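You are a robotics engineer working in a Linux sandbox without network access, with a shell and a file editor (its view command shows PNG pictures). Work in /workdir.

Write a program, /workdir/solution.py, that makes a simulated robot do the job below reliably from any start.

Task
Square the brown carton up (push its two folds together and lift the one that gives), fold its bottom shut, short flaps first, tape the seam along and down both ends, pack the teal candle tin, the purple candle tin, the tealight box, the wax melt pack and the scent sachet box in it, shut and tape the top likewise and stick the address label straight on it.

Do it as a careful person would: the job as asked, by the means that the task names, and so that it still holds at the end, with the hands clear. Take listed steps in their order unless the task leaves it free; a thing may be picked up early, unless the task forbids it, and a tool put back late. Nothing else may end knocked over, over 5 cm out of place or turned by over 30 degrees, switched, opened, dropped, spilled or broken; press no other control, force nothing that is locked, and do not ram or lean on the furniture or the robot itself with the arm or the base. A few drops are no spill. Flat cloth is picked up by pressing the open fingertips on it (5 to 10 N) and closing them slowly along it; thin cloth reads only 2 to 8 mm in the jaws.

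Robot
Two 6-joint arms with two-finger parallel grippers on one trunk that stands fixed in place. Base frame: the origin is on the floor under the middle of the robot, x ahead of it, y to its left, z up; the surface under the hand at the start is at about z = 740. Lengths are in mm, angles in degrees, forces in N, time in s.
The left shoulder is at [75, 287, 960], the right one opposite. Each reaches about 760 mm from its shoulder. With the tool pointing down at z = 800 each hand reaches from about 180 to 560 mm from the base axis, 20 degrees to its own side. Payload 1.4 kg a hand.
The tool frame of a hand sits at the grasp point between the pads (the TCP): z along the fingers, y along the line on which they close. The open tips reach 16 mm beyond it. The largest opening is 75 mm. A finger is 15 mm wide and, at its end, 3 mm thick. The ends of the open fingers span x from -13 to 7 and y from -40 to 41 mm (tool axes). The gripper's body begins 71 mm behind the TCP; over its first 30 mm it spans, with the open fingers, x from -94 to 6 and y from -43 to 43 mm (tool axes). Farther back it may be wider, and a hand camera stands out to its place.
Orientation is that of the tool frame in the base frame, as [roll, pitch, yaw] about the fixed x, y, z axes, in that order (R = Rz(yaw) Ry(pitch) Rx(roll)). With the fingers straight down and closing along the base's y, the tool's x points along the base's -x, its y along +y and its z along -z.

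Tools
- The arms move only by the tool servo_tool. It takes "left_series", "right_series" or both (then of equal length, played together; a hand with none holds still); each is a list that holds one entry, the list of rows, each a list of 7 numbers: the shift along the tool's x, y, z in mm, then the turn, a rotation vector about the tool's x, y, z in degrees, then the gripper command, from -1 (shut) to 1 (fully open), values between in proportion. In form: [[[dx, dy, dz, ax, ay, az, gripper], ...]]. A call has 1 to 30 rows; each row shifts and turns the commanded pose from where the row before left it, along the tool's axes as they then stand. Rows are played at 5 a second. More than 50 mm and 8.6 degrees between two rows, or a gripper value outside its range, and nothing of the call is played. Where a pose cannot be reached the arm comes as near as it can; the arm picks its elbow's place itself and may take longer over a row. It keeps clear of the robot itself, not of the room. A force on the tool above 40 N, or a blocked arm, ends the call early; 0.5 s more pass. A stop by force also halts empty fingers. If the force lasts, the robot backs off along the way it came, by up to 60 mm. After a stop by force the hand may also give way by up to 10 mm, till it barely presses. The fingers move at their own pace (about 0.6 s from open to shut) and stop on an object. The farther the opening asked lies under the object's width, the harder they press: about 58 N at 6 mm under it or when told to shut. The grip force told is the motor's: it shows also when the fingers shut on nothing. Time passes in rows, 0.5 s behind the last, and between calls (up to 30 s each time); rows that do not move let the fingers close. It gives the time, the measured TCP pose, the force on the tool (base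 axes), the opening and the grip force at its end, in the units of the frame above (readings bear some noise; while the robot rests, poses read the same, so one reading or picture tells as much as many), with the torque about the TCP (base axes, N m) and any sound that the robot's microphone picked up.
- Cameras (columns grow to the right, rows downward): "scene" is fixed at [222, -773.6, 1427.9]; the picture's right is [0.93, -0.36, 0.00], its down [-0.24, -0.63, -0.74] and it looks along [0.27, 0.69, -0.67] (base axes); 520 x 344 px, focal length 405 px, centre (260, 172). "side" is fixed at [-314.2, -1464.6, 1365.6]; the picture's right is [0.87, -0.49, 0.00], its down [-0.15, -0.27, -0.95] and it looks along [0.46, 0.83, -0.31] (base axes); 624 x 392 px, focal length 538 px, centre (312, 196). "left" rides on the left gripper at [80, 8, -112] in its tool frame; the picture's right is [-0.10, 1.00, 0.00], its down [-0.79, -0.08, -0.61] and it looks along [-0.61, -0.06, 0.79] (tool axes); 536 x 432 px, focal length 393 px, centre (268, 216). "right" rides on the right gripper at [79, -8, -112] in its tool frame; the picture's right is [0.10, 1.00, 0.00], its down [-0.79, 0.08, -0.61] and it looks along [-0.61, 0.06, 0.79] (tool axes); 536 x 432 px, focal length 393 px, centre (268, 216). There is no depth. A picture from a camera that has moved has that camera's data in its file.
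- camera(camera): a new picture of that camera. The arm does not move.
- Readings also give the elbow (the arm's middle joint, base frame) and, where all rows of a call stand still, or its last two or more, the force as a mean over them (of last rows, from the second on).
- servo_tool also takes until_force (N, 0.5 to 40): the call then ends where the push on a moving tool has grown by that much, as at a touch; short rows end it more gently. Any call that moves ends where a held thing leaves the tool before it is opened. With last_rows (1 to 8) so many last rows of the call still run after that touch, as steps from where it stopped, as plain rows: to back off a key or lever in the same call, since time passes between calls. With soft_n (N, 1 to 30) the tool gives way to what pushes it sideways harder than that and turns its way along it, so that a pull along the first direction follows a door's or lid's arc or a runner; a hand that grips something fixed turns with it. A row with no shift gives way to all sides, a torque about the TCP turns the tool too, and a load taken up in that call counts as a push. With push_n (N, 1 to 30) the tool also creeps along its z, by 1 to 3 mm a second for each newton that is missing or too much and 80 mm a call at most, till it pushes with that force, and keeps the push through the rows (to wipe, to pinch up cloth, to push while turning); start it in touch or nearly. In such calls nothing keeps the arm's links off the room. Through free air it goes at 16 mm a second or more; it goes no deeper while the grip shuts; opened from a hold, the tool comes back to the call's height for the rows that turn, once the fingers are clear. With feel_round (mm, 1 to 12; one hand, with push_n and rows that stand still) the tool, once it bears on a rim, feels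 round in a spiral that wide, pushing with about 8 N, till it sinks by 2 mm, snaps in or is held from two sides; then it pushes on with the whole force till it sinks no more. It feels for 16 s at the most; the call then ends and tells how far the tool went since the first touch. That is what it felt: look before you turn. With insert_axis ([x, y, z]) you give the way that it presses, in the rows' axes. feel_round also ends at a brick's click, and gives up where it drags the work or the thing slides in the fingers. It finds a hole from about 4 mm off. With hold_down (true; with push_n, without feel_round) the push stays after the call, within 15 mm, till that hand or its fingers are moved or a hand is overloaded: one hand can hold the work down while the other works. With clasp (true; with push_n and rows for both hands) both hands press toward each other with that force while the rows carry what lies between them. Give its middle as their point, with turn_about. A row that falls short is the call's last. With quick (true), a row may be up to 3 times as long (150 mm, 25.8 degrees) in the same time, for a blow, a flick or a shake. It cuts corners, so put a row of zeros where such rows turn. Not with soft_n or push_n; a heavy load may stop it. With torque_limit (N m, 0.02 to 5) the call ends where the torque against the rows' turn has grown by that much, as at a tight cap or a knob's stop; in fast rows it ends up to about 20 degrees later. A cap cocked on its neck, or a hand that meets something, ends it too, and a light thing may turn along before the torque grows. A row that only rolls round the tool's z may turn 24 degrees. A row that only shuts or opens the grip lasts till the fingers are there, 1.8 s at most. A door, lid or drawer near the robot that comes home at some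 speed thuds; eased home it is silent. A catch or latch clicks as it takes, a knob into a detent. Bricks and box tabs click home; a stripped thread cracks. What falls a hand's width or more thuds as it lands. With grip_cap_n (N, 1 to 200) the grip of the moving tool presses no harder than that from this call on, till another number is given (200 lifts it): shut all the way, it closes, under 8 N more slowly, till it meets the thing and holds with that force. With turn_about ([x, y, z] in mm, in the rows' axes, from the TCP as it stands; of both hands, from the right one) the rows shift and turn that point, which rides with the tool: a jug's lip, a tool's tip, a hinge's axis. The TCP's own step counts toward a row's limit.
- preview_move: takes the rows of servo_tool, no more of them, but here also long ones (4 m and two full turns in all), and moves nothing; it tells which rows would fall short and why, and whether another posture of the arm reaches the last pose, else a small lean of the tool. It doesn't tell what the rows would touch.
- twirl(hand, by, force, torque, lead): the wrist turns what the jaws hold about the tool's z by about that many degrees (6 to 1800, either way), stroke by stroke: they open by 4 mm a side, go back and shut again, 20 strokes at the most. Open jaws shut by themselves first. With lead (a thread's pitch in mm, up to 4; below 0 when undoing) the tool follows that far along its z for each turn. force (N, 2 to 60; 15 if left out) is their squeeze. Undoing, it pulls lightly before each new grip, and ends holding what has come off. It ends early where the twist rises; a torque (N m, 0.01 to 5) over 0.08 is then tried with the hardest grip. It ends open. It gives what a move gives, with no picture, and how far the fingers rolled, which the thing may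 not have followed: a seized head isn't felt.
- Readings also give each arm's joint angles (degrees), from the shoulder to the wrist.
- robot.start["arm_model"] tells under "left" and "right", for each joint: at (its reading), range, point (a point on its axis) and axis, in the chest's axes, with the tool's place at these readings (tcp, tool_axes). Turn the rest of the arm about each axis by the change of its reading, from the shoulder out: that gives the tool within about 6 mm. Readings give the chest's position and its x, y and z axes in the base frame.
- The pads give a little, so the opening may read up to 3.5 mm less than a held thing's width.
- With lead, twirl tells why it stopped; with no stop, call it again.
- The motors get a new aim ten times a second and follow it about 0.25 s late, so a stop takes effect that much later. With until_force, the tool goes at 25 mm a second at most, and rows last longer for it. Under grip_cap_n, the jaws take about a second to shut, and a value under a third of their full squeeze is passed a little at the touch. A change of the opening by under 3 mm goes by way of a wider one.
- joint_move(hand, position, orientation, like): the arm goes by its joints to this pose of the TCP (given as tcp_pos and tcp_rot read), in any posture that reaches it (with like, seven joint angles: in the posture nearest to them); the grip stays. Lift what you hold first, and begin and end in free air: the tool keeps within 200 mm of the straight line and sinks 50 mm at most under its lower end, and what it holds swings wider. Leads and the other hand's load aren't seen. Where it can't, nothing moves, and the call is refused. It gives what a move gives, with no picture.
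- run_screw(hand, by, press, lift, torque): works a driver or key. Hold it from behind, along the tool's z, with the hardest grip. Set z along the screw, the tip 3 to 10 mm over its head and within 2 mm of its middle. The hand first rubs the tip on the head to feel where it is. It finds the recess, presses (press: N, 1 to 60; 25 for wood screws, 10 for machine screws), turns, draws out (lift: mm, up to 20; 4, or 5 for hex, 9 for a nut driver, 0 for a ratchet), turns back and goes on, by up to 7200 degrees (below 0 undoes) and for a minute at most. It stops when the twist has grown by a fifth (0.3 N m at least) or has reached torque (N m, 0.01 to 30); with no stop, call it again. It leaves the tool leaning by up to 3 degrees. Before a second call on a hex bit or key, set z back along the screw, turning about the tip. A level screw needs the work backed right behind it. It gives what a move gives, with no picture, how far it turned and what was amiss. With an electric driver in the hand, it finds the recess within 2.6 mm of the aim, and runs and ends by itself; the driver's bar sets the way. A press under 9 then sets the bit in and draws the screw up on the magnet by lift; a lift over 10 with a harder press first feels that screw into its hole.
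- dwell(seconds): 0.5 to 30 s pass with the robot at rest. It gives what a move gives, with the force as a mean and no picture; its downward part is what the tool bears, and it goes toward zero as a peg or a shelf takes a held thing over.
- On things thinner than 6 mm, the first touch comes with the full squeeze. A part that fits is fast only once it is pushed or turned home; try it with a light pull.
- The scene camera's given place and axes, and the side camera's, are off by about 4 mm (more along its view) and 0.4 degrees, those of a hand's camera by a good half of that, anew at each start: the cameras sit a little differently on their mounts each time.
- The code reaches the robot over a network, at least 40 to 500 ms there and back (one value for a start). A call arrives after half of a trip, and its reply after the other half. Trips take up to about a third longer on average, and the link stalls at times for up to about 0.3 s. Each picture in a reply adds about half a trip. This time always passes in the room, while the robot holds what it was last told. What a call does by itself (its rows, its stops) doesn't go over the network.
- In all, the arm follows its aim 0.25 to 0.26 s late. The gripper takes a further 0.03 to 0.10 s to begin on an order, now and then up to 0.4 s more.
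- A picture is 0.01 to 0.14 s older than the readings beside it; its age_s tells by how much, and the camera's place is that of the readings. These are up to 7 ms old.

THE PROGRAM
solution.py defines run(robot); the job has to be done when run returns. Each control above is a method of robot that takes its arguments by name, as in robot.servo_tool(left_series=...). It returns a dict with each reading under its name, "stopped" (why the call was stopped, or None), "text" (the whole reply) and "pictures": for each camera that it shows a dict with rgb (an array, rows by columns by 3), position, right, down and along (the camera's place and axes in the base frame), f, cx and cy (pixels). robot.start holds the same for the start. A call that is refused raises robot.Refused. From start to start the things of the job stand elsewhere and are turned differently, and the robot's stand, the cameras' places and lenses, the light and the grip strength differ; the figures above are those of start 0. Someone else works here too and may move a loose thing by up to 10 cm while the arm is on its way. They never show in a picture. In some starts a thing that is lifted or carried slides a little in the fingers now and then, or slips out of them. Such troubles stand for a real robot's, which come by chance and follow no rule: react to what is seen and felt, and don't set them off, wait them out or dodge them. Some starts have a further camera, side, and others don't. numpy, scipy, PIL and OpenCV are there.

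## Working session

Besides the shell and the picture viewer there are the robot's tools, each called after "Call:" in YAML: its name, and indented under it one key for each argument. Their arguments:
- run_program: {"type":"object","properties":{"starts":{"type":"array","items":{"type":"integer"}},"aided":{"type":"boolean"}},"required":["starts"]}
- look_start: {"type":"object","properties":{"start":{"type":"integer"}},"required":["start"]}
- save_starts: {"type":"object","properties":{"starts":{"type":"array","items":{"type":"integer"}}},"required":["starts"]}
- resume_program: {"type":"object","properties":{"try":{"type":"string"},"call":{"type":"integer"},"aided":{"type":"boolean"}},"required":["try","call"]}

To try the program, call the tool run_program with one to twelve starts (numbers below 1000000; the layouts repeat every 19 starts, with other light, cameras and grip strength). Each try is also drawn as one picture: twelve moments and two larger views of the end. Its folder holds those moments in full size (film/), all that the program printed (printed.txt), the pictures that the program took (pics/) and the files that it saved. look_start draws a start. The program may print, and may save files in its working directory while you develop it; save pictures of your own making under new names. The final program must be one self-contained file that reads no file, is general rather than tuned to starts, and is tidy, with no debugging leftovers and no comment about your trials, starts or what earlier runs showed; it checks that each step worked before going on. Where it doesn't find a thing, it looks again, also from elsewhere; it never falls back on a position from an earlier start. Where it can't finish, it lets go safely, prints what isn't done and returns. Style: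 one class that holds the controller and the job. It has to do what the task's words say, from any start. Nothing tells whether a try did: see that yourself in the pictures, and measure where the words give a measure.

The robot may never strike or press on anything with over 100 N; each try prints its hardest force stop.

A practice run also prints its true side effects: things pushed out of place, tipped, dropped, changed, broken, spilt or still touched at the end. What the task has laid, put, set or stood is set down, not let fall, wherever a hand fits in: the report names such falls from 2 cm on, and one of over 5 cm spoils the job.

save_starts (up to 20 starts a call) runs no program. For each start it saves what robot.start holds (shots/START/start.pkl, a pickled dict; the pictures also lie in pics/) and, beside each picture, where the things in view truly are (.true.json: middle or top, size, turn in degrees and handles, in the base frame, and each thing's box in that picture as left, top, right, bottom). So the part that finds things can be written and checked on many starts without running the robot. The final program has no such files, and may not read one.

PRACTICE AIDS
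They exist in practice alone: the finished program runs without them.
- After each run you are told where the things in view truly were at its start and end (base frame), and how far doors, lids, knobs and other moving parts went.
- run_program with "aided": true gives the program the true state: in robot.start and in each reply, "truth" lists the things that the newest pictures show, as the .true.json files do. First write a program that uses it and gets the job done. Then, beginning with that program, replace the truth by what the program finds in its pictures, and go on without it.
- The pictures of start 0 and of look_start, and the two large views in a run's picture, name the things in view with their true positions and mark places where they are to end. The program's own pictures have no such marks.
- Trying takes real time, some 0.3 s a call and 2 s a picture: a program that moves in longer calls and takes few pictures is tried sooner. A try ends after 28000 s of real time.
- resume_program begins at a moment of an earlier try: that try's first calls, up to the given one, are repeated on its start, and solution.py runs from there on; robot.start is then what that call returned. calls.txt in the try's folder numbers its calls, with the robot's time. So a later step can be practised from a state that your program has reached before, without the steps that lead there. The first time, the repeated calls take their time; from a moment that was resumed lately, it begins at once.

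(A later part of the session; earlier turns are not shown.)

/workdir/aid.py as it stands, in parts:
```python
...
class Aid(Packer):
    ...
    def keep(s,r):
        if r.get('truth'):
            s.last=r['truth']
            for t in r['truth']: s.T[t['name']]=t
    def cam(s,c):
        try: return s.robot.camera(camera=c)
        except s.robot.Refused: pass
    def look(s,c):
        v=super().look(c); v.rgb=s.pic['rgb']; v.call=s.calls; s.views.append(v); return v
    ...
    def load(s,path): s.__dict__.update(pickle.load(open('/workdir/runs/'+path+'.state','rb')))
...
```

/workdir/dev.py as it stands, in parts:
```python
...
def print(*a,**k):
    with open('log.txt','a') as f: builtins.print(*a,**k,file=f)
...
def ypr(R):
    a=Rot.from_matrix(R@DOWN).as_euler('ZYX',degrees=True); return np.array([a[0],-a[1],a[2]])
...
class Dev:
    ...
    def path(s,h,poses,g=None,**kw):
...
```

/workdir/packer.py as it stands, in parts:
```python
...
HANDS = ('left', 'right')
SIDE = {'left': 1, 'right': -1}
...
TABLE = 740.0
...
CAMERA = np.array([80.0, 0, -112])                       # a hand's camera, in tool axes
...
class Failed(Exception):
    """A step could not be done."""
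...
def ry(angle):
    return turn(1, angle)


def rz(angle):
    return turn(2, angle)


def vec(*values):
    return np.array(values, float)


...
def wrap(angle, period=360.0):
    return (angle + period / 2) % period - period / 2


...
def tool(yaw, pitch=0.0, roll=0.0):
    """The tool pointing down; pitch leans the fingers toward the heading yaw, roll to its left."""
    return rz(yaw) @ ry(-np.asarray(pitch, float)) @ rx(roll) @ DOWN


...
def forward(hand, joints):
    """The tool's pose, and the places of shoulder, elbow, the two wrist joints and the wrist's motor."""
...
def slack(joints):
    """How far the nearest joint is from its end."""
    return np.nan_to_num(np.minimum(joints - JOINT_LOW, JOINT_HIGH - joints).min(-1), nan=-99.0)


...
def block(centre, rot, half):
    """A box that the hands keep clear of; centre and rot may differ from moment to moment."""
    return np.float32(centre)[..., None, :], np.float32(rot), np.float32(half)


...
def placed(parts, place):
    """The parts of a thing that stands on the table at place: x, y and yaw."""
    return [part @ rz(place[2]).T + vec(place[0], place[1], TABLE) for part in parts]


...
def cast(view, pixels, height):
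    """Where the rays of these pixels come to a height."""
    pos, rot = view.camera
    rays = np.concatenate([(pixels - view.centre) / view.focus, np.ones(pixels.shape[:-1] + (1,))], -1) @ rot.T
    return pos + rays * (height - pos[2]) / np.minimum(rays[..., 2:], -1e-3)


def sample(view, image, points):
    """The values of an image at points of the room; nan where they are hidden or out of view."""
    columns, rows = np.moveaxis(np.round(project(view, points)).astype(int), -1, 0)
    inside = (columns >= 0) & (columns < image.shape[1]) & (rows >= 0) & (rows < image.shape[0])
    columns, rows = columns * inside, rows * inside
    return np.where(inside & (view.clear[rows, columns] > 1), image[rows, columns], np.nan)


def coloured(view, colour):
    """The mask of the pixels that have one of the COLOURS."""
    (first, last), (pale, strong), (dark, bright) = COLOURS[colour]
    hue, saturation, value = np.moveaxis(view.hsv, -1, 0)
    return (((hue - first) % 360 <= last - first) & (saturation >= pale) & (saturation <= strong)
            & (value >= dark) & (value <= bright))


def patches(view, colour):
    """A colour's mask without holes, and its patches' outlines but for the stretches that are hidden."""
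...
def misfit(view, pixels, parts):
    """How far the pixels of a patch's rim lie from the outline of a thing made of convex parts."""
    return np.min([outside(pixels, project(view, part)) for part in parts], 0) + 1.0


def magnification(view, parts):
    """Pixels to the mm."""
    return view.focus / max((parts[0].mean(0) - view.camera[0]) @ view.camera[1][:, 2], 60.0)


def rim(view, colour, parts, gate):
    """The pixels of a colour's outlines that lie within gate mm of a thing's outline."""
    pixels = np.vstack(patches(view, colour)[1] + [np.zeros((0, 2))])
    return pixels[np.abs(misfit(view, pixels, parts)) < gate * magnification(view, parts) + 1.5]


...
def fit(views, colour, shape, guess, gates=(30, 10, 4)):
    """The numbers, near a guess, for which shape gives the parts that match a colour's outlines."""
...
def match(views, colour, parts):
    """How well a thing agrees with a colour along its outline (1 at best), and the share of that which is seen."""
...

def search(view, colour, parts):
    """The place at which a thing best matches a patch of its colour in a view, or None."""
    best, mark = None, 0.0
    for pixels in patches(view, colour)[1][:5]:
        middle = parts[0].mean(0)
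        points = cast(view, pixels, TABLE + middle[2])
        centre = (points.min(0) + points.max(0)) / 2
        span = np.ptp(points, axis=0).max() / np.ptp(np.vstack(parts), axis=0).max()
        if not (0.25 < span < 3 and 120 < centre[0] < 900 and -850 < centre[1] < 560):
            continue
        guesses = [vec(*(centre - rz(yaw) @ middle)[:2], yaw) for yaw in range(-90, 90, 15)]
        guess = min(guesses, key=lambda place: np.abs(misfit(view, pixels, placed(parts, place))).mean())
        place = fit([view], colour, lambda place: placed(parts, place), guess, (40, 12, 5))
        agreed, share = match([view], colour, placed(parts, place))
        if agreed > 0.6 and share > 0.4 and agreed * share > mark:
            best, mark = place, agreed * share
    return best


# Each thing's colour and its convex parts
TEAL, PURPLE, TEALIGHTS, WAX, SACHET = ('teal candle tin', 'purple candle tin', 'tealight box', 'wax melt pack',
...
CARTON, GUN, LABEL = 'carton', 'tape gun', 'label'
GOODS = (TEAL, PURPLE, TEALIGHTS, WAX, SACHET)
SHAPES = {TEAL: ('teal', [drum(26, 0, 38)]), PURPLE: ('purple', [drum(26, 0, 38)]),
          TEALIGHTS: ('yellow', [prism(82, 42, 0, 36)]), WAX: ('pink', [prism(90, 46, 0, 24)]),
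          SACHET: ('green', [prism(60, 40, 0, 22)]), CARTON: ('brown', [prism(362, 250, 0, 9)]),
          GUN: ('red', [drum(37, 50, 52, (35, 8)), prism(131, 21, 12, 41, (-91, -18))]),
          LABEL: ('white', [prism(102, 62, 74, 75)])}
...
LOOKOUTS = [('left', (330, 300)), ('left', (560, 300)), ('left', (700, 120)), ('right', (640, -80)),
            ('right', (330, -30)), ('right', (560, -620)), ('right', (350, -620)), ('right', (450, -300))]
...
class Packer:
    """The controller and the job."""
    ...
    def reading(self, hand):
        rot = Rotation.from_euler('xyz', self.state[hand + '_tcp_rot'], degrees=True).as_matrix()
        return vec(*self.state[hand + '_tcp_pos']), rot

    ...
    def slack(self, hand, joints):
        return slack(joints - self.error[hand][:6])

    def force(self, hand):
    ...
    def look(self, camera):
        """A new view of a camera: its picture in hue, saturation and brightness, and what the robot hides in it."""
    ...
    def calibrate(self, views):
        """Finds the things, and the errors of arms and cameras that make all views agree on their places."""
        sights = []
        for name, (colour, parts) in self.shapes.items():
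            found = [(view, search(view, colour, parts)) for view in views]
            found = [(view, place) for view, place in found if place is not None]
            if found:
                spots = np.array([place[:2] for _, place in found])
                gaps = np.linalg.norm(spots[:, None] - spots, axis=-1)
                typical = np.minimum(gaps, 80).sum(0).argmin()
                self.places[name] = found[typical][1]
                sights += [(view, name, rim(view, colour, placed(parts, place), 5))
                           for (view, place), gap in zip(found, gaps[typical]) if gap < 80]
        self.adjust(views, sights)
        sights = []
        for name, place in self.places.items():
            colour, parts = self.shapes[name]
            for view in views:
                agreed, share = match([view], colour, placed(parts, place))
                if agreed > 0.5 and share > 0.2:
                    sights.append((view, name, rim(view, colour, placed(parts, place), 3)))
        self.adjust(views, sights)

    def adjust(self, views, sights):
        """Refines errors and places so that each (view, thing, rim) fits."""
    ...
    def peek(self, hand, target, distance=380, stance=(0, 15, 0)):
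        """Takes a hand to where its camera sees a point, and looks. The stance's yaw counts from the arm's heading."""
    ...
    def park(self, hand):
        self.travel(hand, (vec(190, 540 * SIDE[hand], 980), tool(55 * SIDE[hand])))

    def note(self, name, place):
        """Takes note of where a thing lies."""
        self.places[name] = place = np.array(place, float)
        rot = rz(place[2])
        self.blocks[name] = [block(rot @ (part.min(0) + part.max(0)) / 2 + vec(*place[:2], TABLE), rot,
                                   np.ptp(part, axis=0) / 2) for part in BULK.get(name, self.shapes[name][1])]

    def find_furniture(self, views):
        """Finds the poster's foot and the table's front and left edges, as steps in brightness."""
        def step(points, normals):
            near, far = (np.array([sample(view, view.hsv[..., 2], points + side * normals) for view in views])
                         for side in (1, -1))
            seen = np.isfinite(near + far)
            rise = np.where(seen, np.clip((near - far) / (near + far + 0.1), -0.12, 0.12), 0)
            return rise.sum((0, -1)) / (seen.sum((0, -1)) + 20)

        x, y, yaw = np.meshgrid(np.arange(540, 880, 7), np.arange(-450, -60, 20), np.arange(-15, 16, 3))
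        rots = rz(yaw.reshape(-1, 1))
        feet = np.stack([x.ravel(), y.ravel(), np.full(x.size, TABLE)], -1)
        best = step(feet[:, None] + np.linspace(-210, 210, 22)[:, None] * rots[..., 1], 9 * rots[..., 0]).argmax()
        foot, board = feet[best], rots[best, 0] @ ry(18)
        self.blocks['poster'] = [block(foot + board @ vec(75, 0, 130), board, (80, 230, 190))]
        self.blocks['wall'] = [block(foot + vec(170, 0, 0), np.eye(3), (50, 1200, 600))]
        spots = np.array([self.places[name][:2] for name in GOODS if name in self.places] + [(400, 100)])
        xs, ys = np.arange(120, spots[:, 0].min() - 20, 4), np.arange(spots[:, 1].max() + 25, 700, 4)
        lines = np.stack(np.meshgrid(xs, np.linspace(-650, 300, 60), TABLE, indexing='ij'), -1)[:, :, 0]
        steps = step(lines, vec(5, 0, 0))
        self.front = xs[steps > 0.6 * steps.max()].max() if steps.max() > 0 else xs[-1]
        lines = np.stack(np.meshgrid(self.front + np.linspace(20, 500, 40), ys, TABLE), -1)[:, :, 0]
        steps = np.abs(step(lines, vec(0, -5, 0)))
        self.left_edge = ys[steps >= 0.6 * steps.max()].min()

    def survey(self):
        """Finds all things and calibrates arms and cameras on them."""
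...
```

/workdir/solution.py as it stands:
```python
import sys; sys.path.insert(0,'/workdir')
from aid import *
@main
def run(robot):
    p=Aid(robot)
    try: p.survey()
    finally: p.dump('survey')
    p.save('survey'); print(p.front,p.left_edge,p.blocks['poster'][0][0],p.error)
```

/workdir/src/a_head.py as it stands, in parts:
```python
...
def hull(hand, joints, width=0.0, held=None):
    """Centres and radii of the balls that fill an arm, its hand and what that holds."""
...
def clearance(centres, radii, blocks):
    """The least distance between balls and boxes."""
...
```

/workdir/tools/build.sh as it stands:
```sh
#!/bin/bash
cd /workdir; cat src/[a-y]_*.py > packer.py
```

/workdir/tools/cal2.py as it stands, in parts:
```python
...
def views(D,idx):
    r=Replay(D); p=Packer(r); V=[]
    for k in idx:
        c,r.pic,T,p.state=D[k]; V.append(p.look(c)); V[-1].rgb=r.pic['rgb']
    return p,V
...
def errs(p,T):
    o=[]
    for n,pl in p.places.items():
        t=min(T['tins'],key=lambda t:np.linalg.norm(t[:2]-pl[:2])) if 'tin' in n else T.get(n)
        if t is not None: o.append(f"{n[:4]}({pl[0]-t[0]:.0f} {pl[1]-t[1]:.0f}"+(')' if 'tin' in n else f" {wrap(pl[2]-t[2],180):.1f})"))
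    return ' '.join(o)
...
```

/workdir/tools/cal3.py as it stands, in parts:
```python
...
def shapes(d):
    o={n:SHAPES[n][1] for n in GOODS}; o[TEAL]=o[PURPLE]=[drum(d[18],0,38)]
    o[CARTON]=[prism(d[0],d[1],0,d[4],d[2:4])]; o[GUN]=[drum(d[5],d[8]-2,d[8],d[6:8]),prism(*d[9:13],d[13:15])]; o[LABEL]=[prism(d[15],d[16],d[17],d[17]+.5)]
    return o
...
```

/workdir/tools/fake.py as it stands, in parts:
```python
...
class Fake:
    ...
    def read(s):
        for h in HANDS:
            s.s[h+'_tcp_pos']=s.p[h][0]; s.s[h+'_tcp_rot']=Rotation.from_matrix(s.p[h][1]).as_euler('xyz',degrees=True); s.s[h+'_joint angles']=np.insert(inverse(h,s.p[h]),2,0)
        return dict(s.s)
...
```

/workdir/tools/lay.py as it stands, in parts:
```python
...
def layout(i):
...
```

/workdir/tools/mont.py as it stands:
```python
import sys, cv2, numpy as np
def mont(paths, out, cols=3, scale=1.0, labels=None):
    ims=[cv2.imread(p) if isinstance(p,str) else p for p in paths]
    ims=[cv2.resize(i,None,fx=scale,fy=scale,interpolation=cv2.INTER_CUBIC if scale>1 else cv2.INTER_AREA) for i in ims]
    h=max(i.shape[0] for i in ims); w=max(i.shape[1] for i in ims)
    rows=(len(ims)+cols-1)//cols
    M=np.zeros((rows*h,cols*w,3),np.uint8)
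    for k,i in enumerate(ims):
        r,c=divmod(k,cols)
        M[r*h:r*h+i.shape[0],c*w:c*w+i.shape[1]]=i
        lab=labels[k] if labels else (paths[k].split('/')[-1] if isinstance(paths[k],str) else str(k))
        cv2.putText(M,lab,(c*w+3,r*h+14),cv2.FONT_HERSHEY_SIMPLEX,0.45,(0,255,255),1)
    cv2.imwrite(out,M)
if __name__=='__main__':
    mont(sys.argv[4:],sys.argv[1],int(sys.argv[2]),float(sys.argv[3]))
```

```bash
cd /workdir; python3 - <<'E'
s=open('src/a_sight.py').read()
a=s.index('def search(view'); b=s.index("# Each thing's colour")
s=s[:a]+'''def cover(view, colour, parts):
    """The share of a thing's inside that shows its colour; what is hidden counts half."""
    mask = patches(view, colour)[0]
    return np.mean([np.nan_to_num(sample(view, mask, (part + part.mean(0)) / 2), nan=0.5).mean() for part in parts])


def search(view, colour, parts):
    """The places at which a thing matches a patch of its colour in a view, each with a mark for the match."""
    found = []
    for pixels in patches(view, colour)[1][:6]:
        guesses = []
        for part in parts:
            middle = part.mean(0)
            points = cast(view, pixels, TABLE + middle[2])
            centre = (points.min(0) + points.max(0)) / 2
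            span = np.ptp(points, axis=0).max() / np.ptp(part, axis=0).max()
            if 0.3 < span < 3 and 120 < centre[0] < 900 and -850 < centre[1] < 560:
                yaws = range(-180, 180, 10) if len(parts) > 1 else range(-90, 90, 15) if len(part) == 8 else [0]
                guesses += [vec(*(centre - rz(yaw) @ middle)[:2], yaw) for yaw in yaws]

        def cost(place):
            there = placed(parts, place)
            return (np.abs(misfit(view, pixels, there)).mean() / magnification(view, there)
                    - 30 * cover(view, colour, there))

        if guesses:
            place = fit([view], colour, lambda place: placed(parts, place), min(guesses, key=cost), (30, 12, 5))
            agreed, share = match([view], colour, placed(parts, place))
            if agreed > 0.6 and share > 0.3:
                found.append((place, (agreed - 0.6) / 0.4 * share))
    return found


'''+s[b:]
open('src/a_sight.py','w').write(s)
E
tools/build.sh; cat > tools/sv2.py <<'E'
import sys,pickle,time; sys.path.insert(0,'/workdir'); sys.path.insert(0,'/workdir/tools')
from packer import *
from lay import layout
import cal2
def err(n,pl,T):
    t=min(T['tins'],key=lambda t:np.linalg.norm(t[:2]-pl[:2])) if 'tin' in n else T.get(n)
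    if t is None: return 0,0
    return np.linalg.norm(pl[:2]-t[:2]),0 if 'tin' in n else abs(wrap(pl[2]-t[2],360 if n==GUN else 180))
sets=[]
for s in (3,7,8,14):
    V,F=pickle.load(open(f'/workdir/runs/034_start{s}/survey.views','rb'))
    for v in V: v.camera=v.stated
    sets.append((s,V))
for s in range(19):
    st=pickle.load(open(f'/workdir/shots/{s}/start.pkl','rb'))
    sets.append((s,cal2.views([('scene',st['pictures']['scene'],None,st)],[0])[1]))
good=[];t0=time.time()
for s,V in sets:
    T=layout(s); o=[]
    for n,(c,parts) in SHAPES.items():
        g=[];b=[]
        for k,v in enumerate(V):
            for pl,m in search(v,c,parts):
                d,a=err(n,pl,T)
                (g if d<55 and a<15 else b).append(f'{m:.1f}' if d<55 and a<15 else f'{k}:{m:.1f}({pl[0]:.0f},{pl[1]:.0f},{pl[2]:.0f})')
        o.append(n[:5]+' '+' '.join(g)+(' BAD '+' '.join(b) if b else ''))
    print(s,(' | ' if len(V)==1 else '\n   ').join(o))
print(time.time()-t0)
E
python3 tools/sv2.py
```

```text
3 teal   BAD 9:0.3(224,139,2)
   purpl 
   teali 0.6 0.5 1.0
   wax m 0.4 0.5 BAD 0:0.6(757,171,71) 4:0.2(812,270,13)
   scent 0.6 0.4 0.8 BAD 4:0.5(470,166,-5) 5:0.3(466,148,-7)
   carto 0.6 0.3 0.4 0.2
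   tape  0.9 0.9 0.6
   label 1.0 0.3 0.2 0.0 0.3 0.7 0.6 BAD 12:0.1(504,-113,10)
7 teal  0.6 0.6 0.7 0.5 0.4 0.6 0.3 0.2 0.8 0.2 0.2 0.2 0.7 0.3 0.3
   purpl 0.5 0.5 0.6 0.6 0.8 0.6 0.8 0.2 0.6 0.8 0.8 0.4
   teali 1.0 0.5 1.0 0.4 1.0 0.9 0.6 0.8 1.0 0.8
   wax m 1.0 1.0 0.6 BAD 11:0.4(797,183,31)
   scent 1.0 1.0 0.9 0.6 1.0 BAD 9:0.2(591,120,-22)
   carto 1.0 0.5 0.3 0.1 BAD 7:0.0(551,-397,-71)
   tape  1.0 1.0 0.7
   label 0.9 0.2 0.2 BAD 8:0.0(757,-291,-85)
8 teal  0.5 0.5 0.6 0.5 0.8 0.3 0.6 0.6 0.3 0.4 0.8
   purpl 0.7 0.8 0.7
   teali 1.0 1.0 1.0 0.9 1.0 0.5 0.7 0.9 0.9 0.9
   wax m 1.0 0.6 1.0 BAD 11:0.7(666,297,50)
   scent 1.0 0.4 1.0 1.0 0.6 BAD 11:0.4(544,284,-7)
   carto 0.1 0.2 0.2 0.3
   tape  0.9 0.9 BAD 0:0.5(495,-515,61)
   label 1.0 0.7 0.3 0.2
14 teal  0.4 0.5 0.5 0.5 0.5 0.4 0.7 0.6 0.7 0.5 0.6 0.6 BAD 11:0.2(501,28,-12)
   purpl 0.2 0.3 0.3 0.3 0.6 0.4 0.5 0.2 0.2 0.7 0.6
   teali 1.0 0.9 0.8 1.0 0.8 0.7 BAD 11:0.4(425,191,57) 11:0.3(387,181,-6)
   wax m 1.0 1.0 1.0 0.1 1.0 0.8 BAD 11:0.4(363,81,-1)
   scent 1.0 0.9 0.4 0.9 1.0 BAD 1:0.8(595,-271,-73) 2:0.2(566,-237,22) 5:0.4(582,-277,-67)
   carto 
   tape  1.0 1.0 0.2 0.6 0.6 BAD 1:0.2(469,-814,58) 6:0.4(495,-769,119) 12:0.3(468,-547,-16)
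   label 0.9 0.8 0.6 BAD 1:0.2(676,-298,10) 5:0.5(253,-474,-88) 7:0.1(639,-306,25) 8:0.1(686,-363,-82)
0 teal  0.7 | purpl 0.5 0.5 | teali 0.6 | wax m  BAD 0:0.2(849,169,-122) | scent 1.0 | carto 0.8 | tape   | label 0.4
1 teal   | purpl  | teali 1.0 | wax m  | scent  | carto 0.9 | tape  0.5 | label 0.9 BAD 0:0.2(140,111,-94)
2 teal  0.8 | purpl 0.3 0.4 | teali 0.3 | wax m 0.6 | scent 0.4 | carto 0.9 | tape  0.3 | label  BAD 0:0.0(420,28,-35)
3 teal  0.3 0.4 | purpl  | teali 0.7 | wax m 0.8 BAD 0:0.3(756,173,-102) | scent  | carto 1.0 | tape  0.8 0.8 | label 
4 teal  0.2 | purpl 0.5 | teali 0.8 | wax m  | scent  | carto 0.7 | tape  0.6 | label 0.9
5 teal  0.5 0.5 | purpl  | teali 1.0 | wax m 1.0 | scent 1.0 | carto 0.8 | tape   | label 0.7
6 teal  0.8 | purpl 0.3 | teali  BAD 0:0.1(419,114,66) | wax m 0.6 BAD 0:0.1(843,222,-124) | scent  | carto 0.8 | tape  0.6 | label 0.5
7 teal  0.6 0.6 | purpl 0.5 0.5 | teali 1.0 | wax m 1.0 | scent 1.0 | carto 0.8 | tape   | label 0.9
8 teal  0.5 0.5 | purpl  | teali 0.5 | wax m  BAD 0:0.6(850,222,67) | scent 0.8 | carto 0.3 | tape   BAD 0:0.5(495,-515,61) | label 1.0
9 teal  0.4 0.3 | purpl 0.3 0.2 | teali  | wax m  | scent  | carto 0.9 | tape  0.9 0.9 | label 0.8
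10 teal   | purpl 0.2 | teali 0.7 | wax m 0.8 | scent  | carto 1.0 | tape  1.0 1.0 | label 1.0 BAD 0:0.4(187,171,81)
11 teal  0.7 | purpl 0.4 0.5 | teali 1.0 | wax m 0.8 | scent 0.7 | carto 0.9 | tape  0.8 0.8 | label 
12 teal  0.5 0.5 | purpl  | teali  BAD 0:0.3(424,206,-61) | wax m  | scent 0.8 | carto 0.9 | tape   BAD 0:0.4(566,-473,-31) | label 1.0
13 teal  0.1 0.2 | purpl 0.0 | teali 1.0 | wax m  | scent  | carto 1.0 | tape  0.9 0.9 | label 0.9
14 teal  0.4 0.5 | purpl 0.3 0.3 | teali 1.0 | wax m 1.0 | scent 1.0 | carto 0.8 | tape   | label 0.9
15 teal  0.6 | purpl  | teali  | wax m 1.0 | scent  | carto 0.7 | tape   | label  BAD 0:0.0(166,-434,-74)
16 teal  0.5 0.5 | purpl 0.5 0.5 | teali 1.0 | wax m 1.0 | scent 1.0 | carto 0.8 | tape  0.6 | label 1.0
17 teal  0.5 0.5 | purpl  | teali 0.5 | wax m 0.5 | scent 0.8 | carto 0.8 | tape  0.5 | label 1.0
18 teal   | purpl 0.5 0.5 | teali 0.8 | wax m  | scent  | carto 1.0 | tape   | label 
5.496049165725708
```

```bash
cd /workdir; python3 - <<'E'
import pickle,sys
sys.path.insert(0,'.')
from aid import *
import builtins; print=builtins.print
for s in (3,8):
    V,F=pickle.load(open(f'/workdir/runs/034_start{s}/survey.views','rb'))
    p=Packer.__new__(Packer); p.__dict__.update(F)
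    print(p.reading('left')[0],ypr(p.reading('left')[1]),p.state['left_joint angles'],p.state['left_elbow'])
    c,r=p.hull('left'); print([clearance(c,r,[b]) for b in p.blocks['robot']])
    print({k:v for k,v in p.state.items() if 'out of' in k})
E
python3 tools/mont.py view/a.png 2 0.8 runs/034_start3/film/*11*.png runs/034_start14/pics/00*_scene.png 2>&1 | tail -1; ls runs/034_start3/film
```

```text
[196.8 323.8 948.5] [ 6.6 13.3  1.1] [-8.5, -33.6, 0.0, 134.5, 65.7, 90.7, -1.8] [-65.2, 280.2, 1179.5]
[np.float64(79.75605773925781), np.float64(210.5450439453125), np.float64(76.4888916015625), np.float64(521.1099853515625)]
{'left hand out of reach, approached as far as the arm can': "row 1 (row 1: the arm would meet the robot's body; short by 31.0 mm and 8.0 degrees)"}
[188.1 324.  948.2] [ 9.9 11.  -0.4] [-11.0, -33.1, 0.0, 134.3, 67.8, 89.4, -1.1] [-63.6, 275.8, 1181.2]
[np.float64(80.1950454711914), np.float64(210.14309692382812), np.float64(75.5023193359375), np.float64(520.8906860351562)]
{'left hand out of reach, approached as far as the arm can': "row 1 (row 1: the arm would meet the robot's body; short by 32.0 mm and 8.0 degrees)"}
00_0s.png
01_7s.png
02_7s.png
03_15s.png
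04_22s.png
05_28s.png
06_45s.png
07_53s.png
08_60s.png
09_67s.png
10_73s.png
11_73s.png
```

View /workdir/view/034_start14.png

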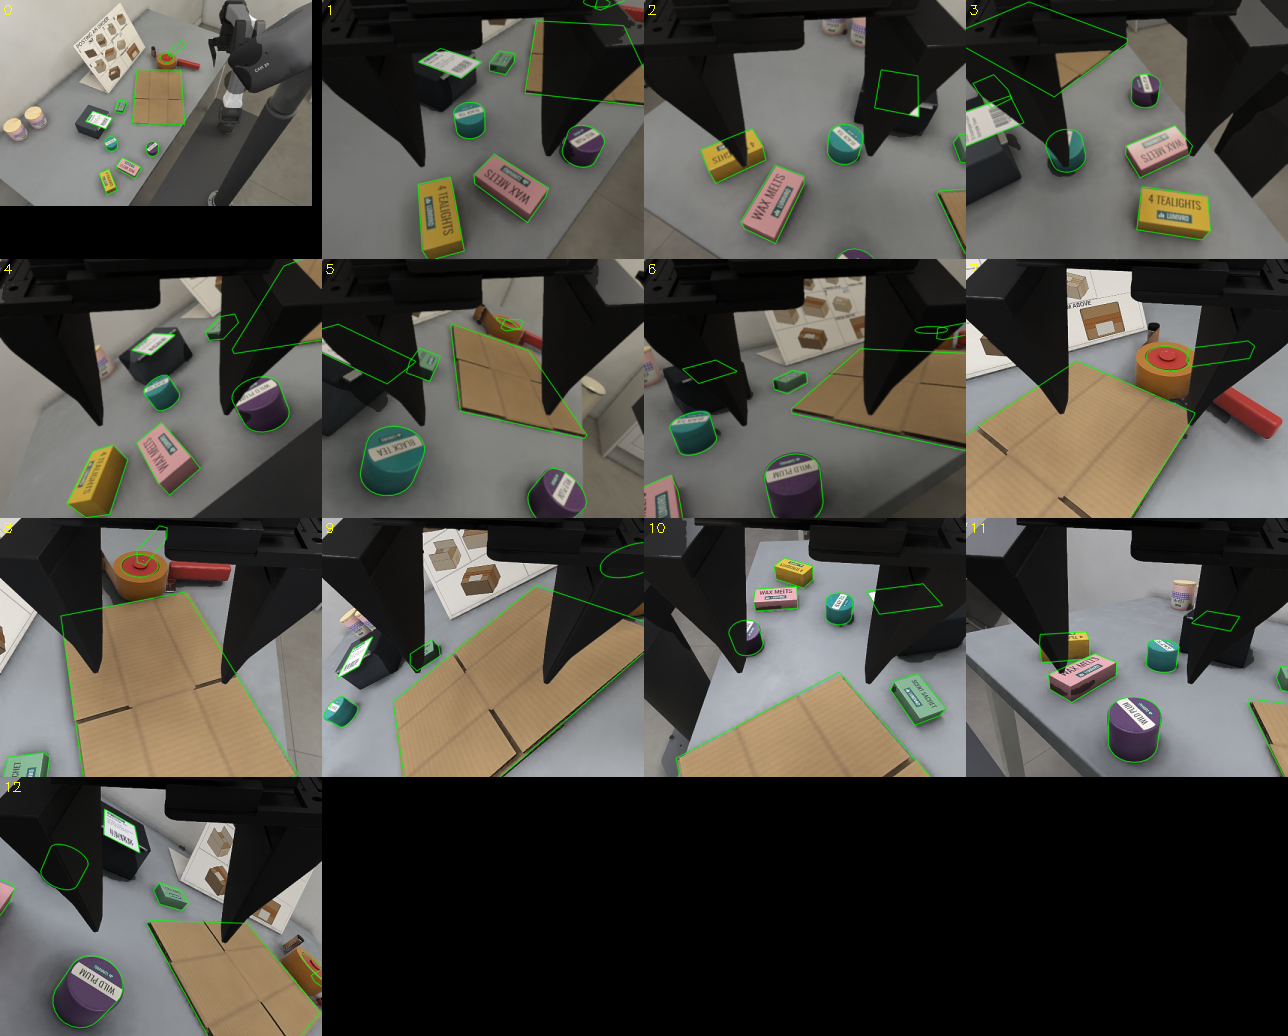

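```bash
cd /workdir; python3 - <<'E'
s=open('src/a_sight.py').read()
s=s.replace('''                guesses += [vec(*(centre - rz(yaw) @ middle)[:2], yaw) for yaw in yaws]
''','''                shifts = (-45, 0, 45) if np.ptp(part[:, 0]) > 300 else [0]
                guesses += [vec(*(centre - rz(yaw) @ middle)[:2], yaw) + (x, y, 0)
                            for yaw in yaws for x in shifts for y in shifts]
''')
s=s.replace('''            return (np.abs(misfit(view, pixels, there)).mean() / magnification(view, there)
                    - 30 * cover(view, colour, there))''','''            errors = np.abs(misfit(view, pixels, there)) / magnification(view, there)
            return np.minimum(errors, 30).mean() - 30 * cover(view, colour, there)''')
s=s.replace('''# Each thing's colour and''','''def consensus(views, colour, parts, behind):
    """The (view, place) finds of a thing that agree with each other, the most telling one first.

    What lies at a greater x than behind is no part of the job.
    """
    found = [(view, *find) for view in views for find in search(view, colour, parts) if find[0][0] < behind]
    if not found:
        return []
    spots = np.array([place[:2] for _, place, _ in found])
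    marks = vec(*[mark for *_, mark in found]) ** 2
    gaps = np.linalg.norm(spots[:, None] - spots, axis=-1)
    best = found[(marks * (1 + 3 * np.exp(-(gaps / 45) ** 2) @ marks)).argmax()][1]
    period = 360 if len(parts) > 1 else 180 if len(parts[0]) == 8 else 1
    agreeing = {}
    for view, place, mark in sorted(found, key=lambda find: (find[1] is not best, -find[2])):
        if np.linalg.norm((place - best)[:2]) < 60 and abs(wrap(place[2] - best[2], period)) < 15:
            agreeing.setdefault(id(view), (view, place))
    return list(agreeing.values())


# Each thing's colour and''')
open('src/a_sight.py','w').write(s)

s=open('src/b_motion.py').read()
s=s.replace('''        return slack(joints - self.error[hand][:6])
''','''        """How far the nearest joint is from its end, or the hand's camera from its own upper arm."""
        (pos, rot), (shoulder, elbow, *_) = forward(hand, np.nan_to_num(joints))
        gaps = [np.linalg.norm(pos + rot @ CAMERA - shoulder - share * (elbow - shoulder), axis=-1)
                for share in (0, 0.25, 0.5)]
        return np.minimum(slack(joints - self.error[hand][:6]), (np.min(gaps, 0) - 70) / 3)
''')
open('src/b_motion.py','w').write(s)

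s=open('src/c_survey.py').read()
a=s.index("        sights = []\n        for name, (colour"); b=s.index("        self.adjust(views, sights)\n        sights = []")
s=s[:a]+'''        sights = []
        for name, (colour, parts) in self.shapes.items():
            found = consensus(views, colour, parts, self.behind)
            if found:
                self.places[name] = found[0][1]
                sights += [(view, name, rim(view, colour, placed(parts, place), 5)) for view, place in found]
'''+s[b:]
s=s.replace("(vec(190, 540 * SIDE[hand], 980), tool(55 * SIDE[hand]))","(vec(90, 570 * SIDE[hand], 980), tool(80 * SIDE[hand]))")
a=s.index("    def find_furniture")
s=s[:a]+'''    def find_poster(self, views):
        """Finds the poster by the bright edge of its foot."""
        x, y, yaw = np.meshgrid(np.arange(540, 880, 7), np.arange(-450, -60, 20), np.arange(-15, 16, 3))
        rots = rz(yaw.reshape(-1, 1))
        feet = np.stack([x.ravel(), y.ravel(), np.full(x.size, TABLE)], -1)
        lines = feet[:, None] + np.linspace(-210, 210, 22)[:, None] * rots[..., 1]
        best = brightening(views, lines, 9 * rots[..., 0]).argmax()
        foot, board = feet[best], rots[best, 0] @ ry(18)
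        self.behind = foot[0] + 50
        self.blocks['poster'] = [block(foot + board @ vec(75, 0, 130), board, (80, 230, 190))]
        self.blocks['decor'] = [block(foot + vec(200, 0, 0), np.eye(3), (80, 1200, 130)),
                                block(foot + vec(260, 0, 0), np.eye(3), (50, 1200, 600))]

    def find_edges(self, views):
        """Finds the table's front and left edges."""
        spots = np.array([self.places[name][:2] for name in GOODS])
        xs, ys = np.arange(120, spots[:, 0].min() - 20, 4), np.arange(spots[:, 1].max() + 25, 700, 4)
        lines = np.stack(np.meshgrid(xs, np.linspace(-650, 300, 60), TABLE, indexing='ij'), -1)[:, :, 0]
        steps = brightening(views, lines, vec(5, 0, 0))
        self.front = xs[steps > 0.6 * steps.max()].max() if steps.max() > 0 else xs[-1]
        lines = np.stack(np.meshgrid(self.front + np.linspace(20, 500, 40), ys, TABLE), -1)[:, :, 0]
        steps = np.abs(brightening(views, lines, vec(0, -5, 0)))
        self.left_edge = ys[steps >= 0.6 * steps.max()].min()

    def survey(self):
        """Finds all things and calibrates arms and cameras on them."""
        self.blocks['unknown'] = [block((500, 0, TABLE), np.eye(3), (400, 900, 85)),
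                                  block((800, -200, TABLE), np.eye(3), (220, 600, 340))]
        for hand in HANDS:
            self.park(hand)
        views = [self.look('scene')]
        self.find_poster(views)
        seen = {name: consensus(views, *shape, self.behind) for name, shape in self.shapes.items()}
        seen = {name: vec(*found[0][1][:2], TABLE) for name, found in seen.items() if found}
        goods = np.median([seen[name] for name in GOODS if name in seen] + [vec(self.behind - 300, 120, TABLE)], 0)
        middle = seen.get(CARTON, vec(self.behind - 320, -260, TABLE))
        right = seen.get(GUN, vec(self.behind - 250, -570, TABLE))
        between = (goods + middle) / 2
        for hand, looks in (('left', ((goods, (0, 10, 0)), (goods, (75, 0, 0)), (goods, (-70, 5, 0)),
                                      (goods, (20, 20, 35)), (between, (-10, 15, -30)), (between, (30, 30, 0)))),
                            ('right', ((right, (0, 15, 0)), (middle, (-70, 0, 0)), (middle, (10, 10, 30)),
                                       (between, (70, 5, 0)), (goods, (0, 35, 0)), (between, (-20, 15, -30))))):
            views += [self.peek(hand, target, stance=stance) for target, stance in looks]
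            self.park(hand)
        self.calibrate(views)
        self.find_poster(views)
        for name in self.shapes:
            if name not in self.places:
                self.seek(name)
        self.find_edges(views)
        del self.blocks['unknown']
        self.places[CARTON][2] = wrap(self.places[CARTON][2] + 90, 180) - 90
        self.places[LABEL][2] = wrap(self.places[LABEL][2], 180)
        for name, place in self.places.items():
            self.note(name, place)

    def spot(self, name, views):
        """Takes note of a thing if the views show it. Returns whether they do."""
        found = consensus(views, *self.shapes[name], self.behind)
        if found:
            self.note(name, found[0][1])
        return bool(found)

    def seek(self, name):
        """Looks for a thing from one lookout after the other, the nearest to its last place first."""
        last = self.places.get(name, vec(450, -570 if name == GUN else 100))[:2]
        for hand, target in sorted(LOOKOUTS, key=lambda lookout: np.linalg.norm(lookout[1] - last)):
            if self.held[hand] is None:
                view = self.peek(hand, vec(*target, TABLE), 450)
                self.park(hand)
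                if self.spot(name, [view, self.look('scene')]):
                    return
        raise Failed(f'the {name} is not to be found')
'''
open('src/c_survey.py','w').write(s)
s=open('src/a_sight.py').read()
s=s.replace('''def coloured(view''','''def brightening(views, lines, normals):
    """How much brighter the table is on one side of lines than on the other."""
    near, far = (np.array([sample(view, view.hsv[..., 2], lines + side * normals) for view in views])
                 for side in (1, -1))
    seen = np.isfinite(near + far)
    rise = np.where(seen, np.clip((near - far) / (near + far + 0.1), -0.12, 0.12), 0)
    return rise.sum((0, -1)) / (seen.sum((0, -1)) + 20)


def coloured(view''')
open('src/a_sight.py','w').write(s)
s=open('aid.py').read()
s=s.replace("for t in r['truth']: s.T[t['name']]=t","for t in r['truth']:\n                n=t['name']\n                if n=='candle tin':\n                    d=[(np.linalg.norm(np.subtract(s.T[k]['centre'],t['centre']))+abs(wrap(s.T[k]['yaw']-t['yaw']))*.2 if k in s.T else 45,k) for k in('tin0','tin1')]; n=min(d)[1]\n                s.T[n]=t")
open('aid.py','w').write(s)
E
tools/build.sh; cat > tools/sv3.py <<'E'
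import sys,pickle,time; sys.path.insert(0,'/workdir'); sys.path.insert(0,'/workdir/tools')
from packer import *
from lay import layout
import cal2
for s in range(19):
    st=pickle.load(open(f'/workdir/shots/{s}/start.pkl','rb'))
    p,V=cal2.views([('scene',st['pictures']['scene'],None,st)],[0]); p.find_poster(V); print(s,p.behind,p.blocks['poster'][0][0].round(),end=' | ')
print()
for run in sys.argv[1:]:
    V,F=pickle.load(open(f'/workdir/runs/{run}/survey.views','rb')); s=int(run.split('start')[1])
    p=Packer.__new__(Packer); p.__dict__.update(F); p.places={}; p.error={k:0*v for k,v in p.error.items()}
    for v in V: v.camera=v.stated
    t=time.time(); p.find_poster(V[:1]); b=p.behind; p.calibrate(V); p.find_poster(V)
    print(s,f'{time.time()-t:.1f}s',b,p.behind,'missing',p.shapes.keys()-p.places.keys(),cal2.errs(p,layout(s)))
E
python3 tools/sv3.py 034_start3 034_start7 034_start8 034_start14
```

```text
0 737.0 [[ 798. -236.  840.]] | 1 695.0 [[ 757. -370.  840.]] | 2 653.0 [[ 715. -330.  840.]] | 3 646.0 [[ 706. -293.  840.]] | 4 800.0 [[ 862. -230.  840.]] | 5 793.0 [[ 854. -258.  840.]] | 6 744.0 [[ 806. -230.  840.]] | 7 842.0 [[ 903. -378.  840.]] | 8 723.0 [[ 784. -316.  840.]] | 9 758.0 [[ 820. -170.  840.]] | 10 835.0 [[ 897. -150.  840.]] | 11 702.0 [[ 764. -230.  840.]] | 12 688.0 [[ 749. -196.  840.]] | 13 786.0 [[ 847. -284.  840.]] | 14 737.0 [[ 798. -438.  840.]] | 15 716.0 [[ 778. -250.  840.]] | 16 814.0 [[ 874. -347.  840.]] | 17 842.0 [[ 904. -390.  840.]] | 18 702.0 [[ 764. -210.  840.]] | 
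3 3.2s 646.0 653.0 missing {'purple candle tin'} teal(5 29) teal(-0 -2 -0.1) wax (-1 1 0.1) scen(-2 -0 0.0) cart(4 7 0.1) tape(4 2 1.4) labe(-0 -2 -0.1)
7 4.3s 842.0 856.0 missing set() teal(-10 2) purp(-10 2) teal(-9 1 -0.7) wax (-12 3 0.2) scen(-11 2 0.6) cart(-5 3 1.1) tape(-3 4 1.2) labe(-10 0 -0.4)
8 4.1s 723.0 730.0 missing set() teal(-1 -1) purp(2 2) teal(1 -0 -0.3) wax (0 -1 -0.7) scen(1 -0 -0.8) cart(-4 -1 -0.6) tape(-2 -6 0.2) labe(-2 -2 -1.5)
14 3.8s 737.0 744.0 missing set() teal(-13 1) purp(-14 -0) teal(-12 1 0.1) wax (-12 1 0.0) scen(-13 -0 0.1) cart(-11 2 0.5) tape(-8 -2 0.7) labe(-14 1 -0.0)
```

```bash
cd /workdir; cat runs/011_start9/log.txt runs/011_start9/printed.txt 2>/dev/null | cut -c1-150 | head -60; cat runs/018_start9/log.txt | cut -c1-170 | head -40; grep -l "" runs/0{19,20,22,23,24,25,26,27,28,29,30,31}_start*/solution.py | xargs grep -l "flip\|ry(" 
```

```text
3 5 0 L (1 4 5) R (3 -6 1) (5 -1 1) wall 2.0 
4 12 0 L (-2 12 2) R (-2 -10 0) (5 -0 2) wall 2.0 
5 12 6 L (1 9 3) R (0 -10 -1) (5 0 2) wall 2.0 
6 20 6 L (-3 17 1) R (2 -17 1) (5 0 2) wall 2.0 
7 23 6 L (0 19 1) R (3 -21 2) (5 0 2) wall 2.0 
8 26 6 L (2 18 2) R (1 -21 2) (5 0 3) wall 2.0 
9 29 6 L (-1 22 1) R (2 -24 2) (5 1 3) wall 2.0 
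10 32 6 L (-6 28 -3) R (0 -26 5) (4 1 4) wall 16.5 
11 4 8 L (-1 3 2) R (2 -4 -1) (5 0 1) wall 11.0 
      C(328 -135 749)y-84t3 bw=169 ftf=0 lbf=0 ltf=-0 lw=11 rbf=-0 rtf=-0 rw=11
12 4 12 L (-1 2 2) R (1 -5 -1) (6 1 -1) wall 11.0 
      C(328 -135 756)y-83t7 bw=169 ftf=0 lbf=0 ltf=-0 lw=11 rbf=-0 rtf=-0 rw=11
13 4 18 L (0 2 2) R (4 -7 0) (6 1 -3) wall 25.0 
      C(329 -135 755)y-83t7 bw=155 ftf=0 lbf=0 ltf=-0 lw=25 rbf=-0 rtf=-0 rw=25
14 4 24 L (1 3 5) R (0 -4 -0) (5 -0 -0) wall 58.0 
      C(328 -136 743)y-84t1 bw=122 kbf=0 lbf=0 ltf=-0 lw=58 rbf=-0 rtf=-0 rw=58
15 4 28 L (1 3 6) R (2 -3 3) (5 -0 -0) wall 68.7 
      C(328 -136 743)y-84t1 bw=111 kbf=0 lbf=0 ltf=-0 lw=69 rbf=-0 rtf=-0 rw=69
16 4 31 L (2 6 7) R (2 -3 3) (5 -0 0) wall 79.0 
      C(328 -136 744)y-84t1 bw=101 kbf=0 lbf=0 ltf=-0 lw=79 rbf=-0 rtf=-0 rw=79
17 4 35 L (-1 6 8) R (-2 -2 1) (5 -0 1) wall 90.6 
      C(328 -135 744)y-84t1 bw=89 kbf=0 lbf=0 ltf=-0 lw=91 rbf=-0 rtf=-0 rw=91
18 4 38 L (-1 8 8) R (-2 -2 1) (5 -0 1) wall 100.8 
      C(328 -135 744)y-84t1 bw=79 kbf=0 lbf=0 ltf=-0 lw=101 rbf=-0 rtf=-0 rw=101
      C(330 -124 742)y-83t0 bw=140 ftf=0 kbf=0 ktf=-0 lbf=0 ltf=-0 lw=40 rw=40
      C(330 -124 742)y-83t0 bw=140 kbf=0 ktf=-0 ltf=-0 lw=40 rbf=-0 rtf=-0 rw=40
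      C(330 -124 742)y-83t0 bw=140 kbf=0 ktf=-0 ltf=-0 lw=40 rbf=-0 rtf=-0 rw=40
      C(330 -124 742)y-83t0 bw=140 kbf=0 ktf=-0 ltf=-0 lw=40 rbf=-0 rtf=-0 rw=40
1 -35 900 (287 27 913) (315 -292 914) (2 -1 -0) (0 -0 -0)  
      C(336 -129 742)y-85t0 bw=90 fbf=0 kbf=0 ktf=-0 lbf=0 ltf=-0 lw=90 rbf=-0 rtf=-0 rw=90
2 -35 780 (290 7 794) (312 -273 795) (1 0 2) (1 -1 1)  
      C(336 -129 742)y-85t0 bw=90 fbf=0 ftf=0 kbf=0 lbf=0 ltf=-0 lw=90 rbf=-0 rtf=-0 rw=90
3 -35 775 (290 -14 788) (308 -251 789) (-2 2 1) (2 -2 -2)  
      C(336 -129 742)y-85t0 bw=90 fbf=0 ftf=0 kbf=0 lbf=0 ltf=-0 lw=90 rbf=-0 rtf=-0 rw=90
4 -35 775 (293 -17 790) (310 -247 791) (-1 4 -0) (2 -3 -1)  
      C(337 -127 742)y-85t0 bw=90 fbf=0 ftf=0 kbf=0 lbf=0 ltf=-0 lw=90 rbf=-0 rtf=-0 rw=90
6 -40 816 (288 -17 830) (305 -247 832) (-0 4 -2) (-0 -4 -1)  
      C(321 -128 773)y-86t15 bw=90 fbf=0 ftf=0 kbf=0 lbf=0 ltf=-0 lw=90 rbf=-0 rtf=-0 rw=90
7 -35 852 (293 -17 865) (310 -247 866) (-1 4 -2) (1 -4 -1)  in(314 -129 891)y-86
      C(316 -129 802)y-86t29 bw=90 fbf=0 kbf=0 lbf=0 ltf=-0 lw=90 rbf=-0 rtf=-0 rw=90
9 -22 880 (307 -17 892) (324 -247 894) (-1 2 -1) (-0 -2 -1)  
      C(317 -130 827)y-86t43 bw=90 fbf=0 ftf=1 kbf=0 lbf=0 ltf=-0 lw=90 rbf=-0 rtf=-0 rw=90
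10 -2 898 (326 -15 912) (343 -245 913) (-3 4 -1) (-2 -3 -0)  
      C(324 -129 848)y-86t58 bw=90 fbf=0 ftf=1 kbf=0 lbf=0 ltf=-0 lw=90 rbf=-0 rtf=-0 rw=90
12 21 906 (348 -13 920) (366 -242 920) (-3 5 -1) (-3 -3 -0)  
      C(337 -127 857)y-86t68 bw=90 fbf=0 kbf=0 lbf=0 ltf=-0 lw=90 rbf=-0 rtf=-0 rw=90
13 44 902 (370 -11 918) (388 -241 918) (-4 5 0) (-2 -3 -0)  
      C(353 -126 863)y-86t76 bw=90 fbf=0 kbf=0 lbf=0 ltf=-0 lw=90 rbf=-0 rtf=-0 rw=90
15 44 899 (371 -9 912) (389 -242 912) (0 0 2) (3 -1 -0)  
      C(365 -125 866)y-86t90 bw=90 fbf=0 ftf=1 lbf=0 ltf=-0 lw=90 rbf=-0 rtf=-0 rw=90
16 44 899 (369 22 911) (393 -272 914) (3 -1 -1) (-4 1 -0)  
      C(365 -125 866)y-86t90 bw=90 fbf=0 ftf=1 lbf=0 ltf=-0 lw=90 rbf=-0 rtf=-0 rw=90
17 0 1000 (315 76 1013) (349 -341 1011) (1 -0 1) (2 -1 1)  
      C(365 -125 866)y-86t90 fbf=0 ftf=1 kbf=0 lbf=0 ltf=-0 lw=90 rbf=-0 rtf=-0 rw=90
      C(365 -125 866)y-86t90 fbf=0 kbf=0 lbf=0 ltf=-0 lw=90 rbf=-0 rtf=-0 rw=90
[('brown carton', None, [365.0, -125.0, 866.0]), ('brown carton inside', None, None), ('brown carton left bottom flap', [434.0, -13.0, 913.0], [434.0, -13.0, 951.0]), ('b
runs/024_start9/solution.py
runs/025_start9/solution.py
runs/026_start9/solution.py
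```

```bash
cd /workdir; cat runs/026_start9/solution.py; cut -c1-150 runs/026_start9/log.txt | grep -v plan | head -50; echo; diff runs/025_start9/solution.py runs/026_start9/solution.py | head -30; grep -n "132\|-88" runs/0[12]*/solution.py | cut -c1-200
```

```text
import sys; sys.path.insert(0,'/workdir')
from aid import *
@main
def run(robot):
    p=Aid(robot); p.top=917; p.flaps=(80,0); p.note_carton(vec(315,-97,740),-49); p.grip=dict.fromkeys(HANDS,0.)
    M=rz(p.yaw)
    def P(h,a,gap=4,r=48,up=0,F=0):
        s=-SIDE[h]; lean=np.interp(a,[90,170],[10,-5])
        R=M@ry(s*lean)@rz(90)@tool(0,8)
        n=M@vec(-s*cos(a),0,-sin(a))
        return pushing(h,at_tip(p.on_carton(s*(HALF_LONG-r*sin(a)+gap*cos(a)),-25,r*cos(a)+gap*sin(a)-4+up),R),n*F)
    def Q(h,a,gap=4,r=55,up=0,F=0):
        s=SIDE[h]; R={'left':tool(-30,20,-25),'right':tool(-45,0,28)}[h]
        return pushing(h,at_tip(p.on_carton(0,s*(HALF_WIDE-r*sin(a)+gap*cos(a)),r*cos(a)+gap*sin(a)+up),R),M@vec(0,-s*cos(a),-sin(a))*F)
    for al,ar in ((0,0),(125,137),(130,143),(135,148)):
        if al:
            p.gather({h:P(h,66,up=30) for h in HANDS})
            for k in (0.5,0.75,1): p.play({'left':[P('left',al*k,F=3)],'right':[P('right',ar*k,F=3)]},step=10)
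            p.state=p.robot.dwell(seconds=15); p.log('held')
            for a,u in ((90,0),(66,30)): p.play({h:[P(h,a,up=u)] for h in HANDS},step=15)
        p.gather({h:Q(h,0,30,up=30) for h in HANDS})
        p.play({h:[Q(h,0,15),Q(h,0),Q(h,20,F=1),Q(h,40,F=2)] for h in HANDS},step=8); p.state=p.robot.dwell(seconds=2); p.log('at 40')
        if p.T['brown carton front bottom flap']['now']>32: break
        p.play({h:[Q(h,20),Q(h,0,15),Q(h,0,30,up=30)] for h in HANDS},step=15)
    for a in (60,75,90): p.play({h:[Q(h,a,F=4)] for h in HANDS},step=8); p.log('at',a)
    p.cam('side'); p.state=p.robot.dwell(seconds=15); p.log('held')
    p.play({h:[Q(h,70),Q(h,45),Q(h,30,30)] for h in HANDS},step=10); p.log('rest'); p.cam('side')
4 at 40 L (367 -55 961) (8 6 5) R (259 -138 953) (-7 -7 5) C(260 -148 866)y-50t90 fbf=12 ftf=1 kbf=9 kw=90 lbf=82 lw=90 rbf=75 rw=90
11 held L (252 -59 890) (-1 1 3) R (342 -168 881) (-0 2 3) C(259 -145 866)y-45t90 fbf=1 kw=92 lbf=130 ltf=-0 lw=88 rbf=136 rtf=-0 rw=88
17 at 40 L (363 -57 962) (7 5 6) R (260 -138 953) (-7 -7 3) C(259 -147 866)y-45t90 fbf=14 ftf=1 kbf=15 kw=91 lbf=82 lw=89 rbf=83 rw=89
24 held L (252 -56 887) (-0 -1 14) R (343 -170 878) (-1 1 2) C(264 -146 866)y-41t90 fbf=2 kbf=0 kw=91 lbf=133 ltf=-0 lw=89 rbf=139 rw=89
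31 at 40 L (361 -58 963) (3 8 3) R (261 -138 953) (-7 -7 4) C(262 -149 866)y-41t90 fbf=13 ftf=1 kbf=18 kw=91 lbf=82 lw=89 rbf=85 rw=89
38 held L (262 -42 894) (-1 -3 27) R (350 -169 877) (-0 3 4) C(277 -135 866)y-44t92 fbf=-3 kbf=19 kw=87 lbf=119 lw=93 rbf=142 rtf=0 rw=93
44 at 40 L (359 -59 962) (7 3 5) R (263 -136 956) (-5 -6 5) C(266 -148 866)y-42t90 fbf=12 ftf=0 kbf=27 kw=91 lbf=82 lw=89 rbf=86 rw=89
46 at 60 L (361 -58 950) (8 10 12) R (259 -138 935) (-7 -9 7) C(264 -147 866)y-44t90 fbf=11 ftf=-1 kbf=28 kw=91 lbf=82 lw=89 rbf=86 rw=89
47 at 75 L (355 -65 935) (6 6 8) R (259 -136 919) (-7 -8 4) C(267 -144 866)y-44t91 fbf=2 ftf=-4 kbf=67 kw=91 lbf=88 lw=89 rbf=89 rw=89
48 at 90 L (349 -71 922) (5 6 9) R (268 -128 909) (-4 -4 4) C(275 -135 866)y-44t91 fbf=1 ftf=-2 kbf=90 kw=92 lbf=90 lw=88 rbf=90 rw=88
50 held L (344 -76 922) (2 3 6) R (270 -128 909) (-4 -4 3) C(277 -134 866)y-44t91 fbf=1 ftf=-2 kbf=90 kw=91 lbf=90 lw=89 rbf=90 rw=89
51 rest L (372 -46 982) (-4 3 -1) R (258 -148 980) (1 -1 0) C(263 -152 867)y-44t90 fbf=2 kbf=48 ktf=8 kw=90 lbf=86 lw=90 rbf=87 rw=90

5c5
<     p=Aid(robot); p.top=917; p.flaps=(66,0); p.note_carton(vec(315,-97,740),-49); p.grip=dict.fromkeys(HANDS,0.)
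---
>     p=Aid(robot); p.top=917; p.flaps=(80,0); p.note_carton(vec(315,-97,740),-49); p.grip=dict.fromkeys(HANDS,0.)
8c8
<         s=-SIDE[h]; lean=np.interp(a,[90,170],[10,-10])
---
>         s=-SIDE[h]; lean=np.interp(a,[90,170],[10,-5])
12,20c12,27
<     def go(a,**k): p.play({h:[P(h,a,**k)] for h in HANDS},step=10); p.log('at',a)
<     p.gather({h:P(h,66,up=30) for h in HANDS})
<     go(66)
<     for n in (1,1,2,4):
<         go(100); go(130,F=3)
<         for _ in range(n): p.state=p.robot.dwell(seconds=30)
<         p.log('held',n)
<         go(90); go(50,up=10); p.state=p.robot.dwell(seconds=3); p.log('rest')
<     p.state=p.robot.dwell(seconds=30); p.log('rest')
---
>     def Q(h,a,gap=4,r=55,up=0,F=0):
>         s=SIDE[h]; R={'left':tool(-30,20,-25),'right':tool(-45,0,28)}[h]
>         return pushing(h,at_tip(p.on_carton(0,s*(HALF_WIDE-r*sin(a)+gap*cos(a)),r*cos(a)+gap*sin(a)+up),R),M@vec(0,-s*cos(a),-sin(a))*F)
>     for al,ar in ((0,0),(125,137),(130,143),(135,148)):
>         if al:
>             p.gather({h:P(h,66,up=30) for h in HANDS})
>             for k in (0.5,0.75,1): p.play({'left':[P('left',al*k,F=3)],'right':[P('right',ar*k,F=3)]},step=10)
>             p.state=p.robot.dwell(seconds=15); p.log('held')
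>             for a,u in ((90,0),(66,30)): p.play({h:[P(h,a,up=u)] for h in HANDS},step=15)
>         p.gather({h:Q(h,0,30,up=30) for h in HANDS})
>         p.play({h:[Q(h,0,15),Q(h,0),Q(h,20,F=1),Q(h,40,F=2)] for h in HANDS},step=8); p.state=p.robot.dwell(seconds=2); p.log('at 40')
```

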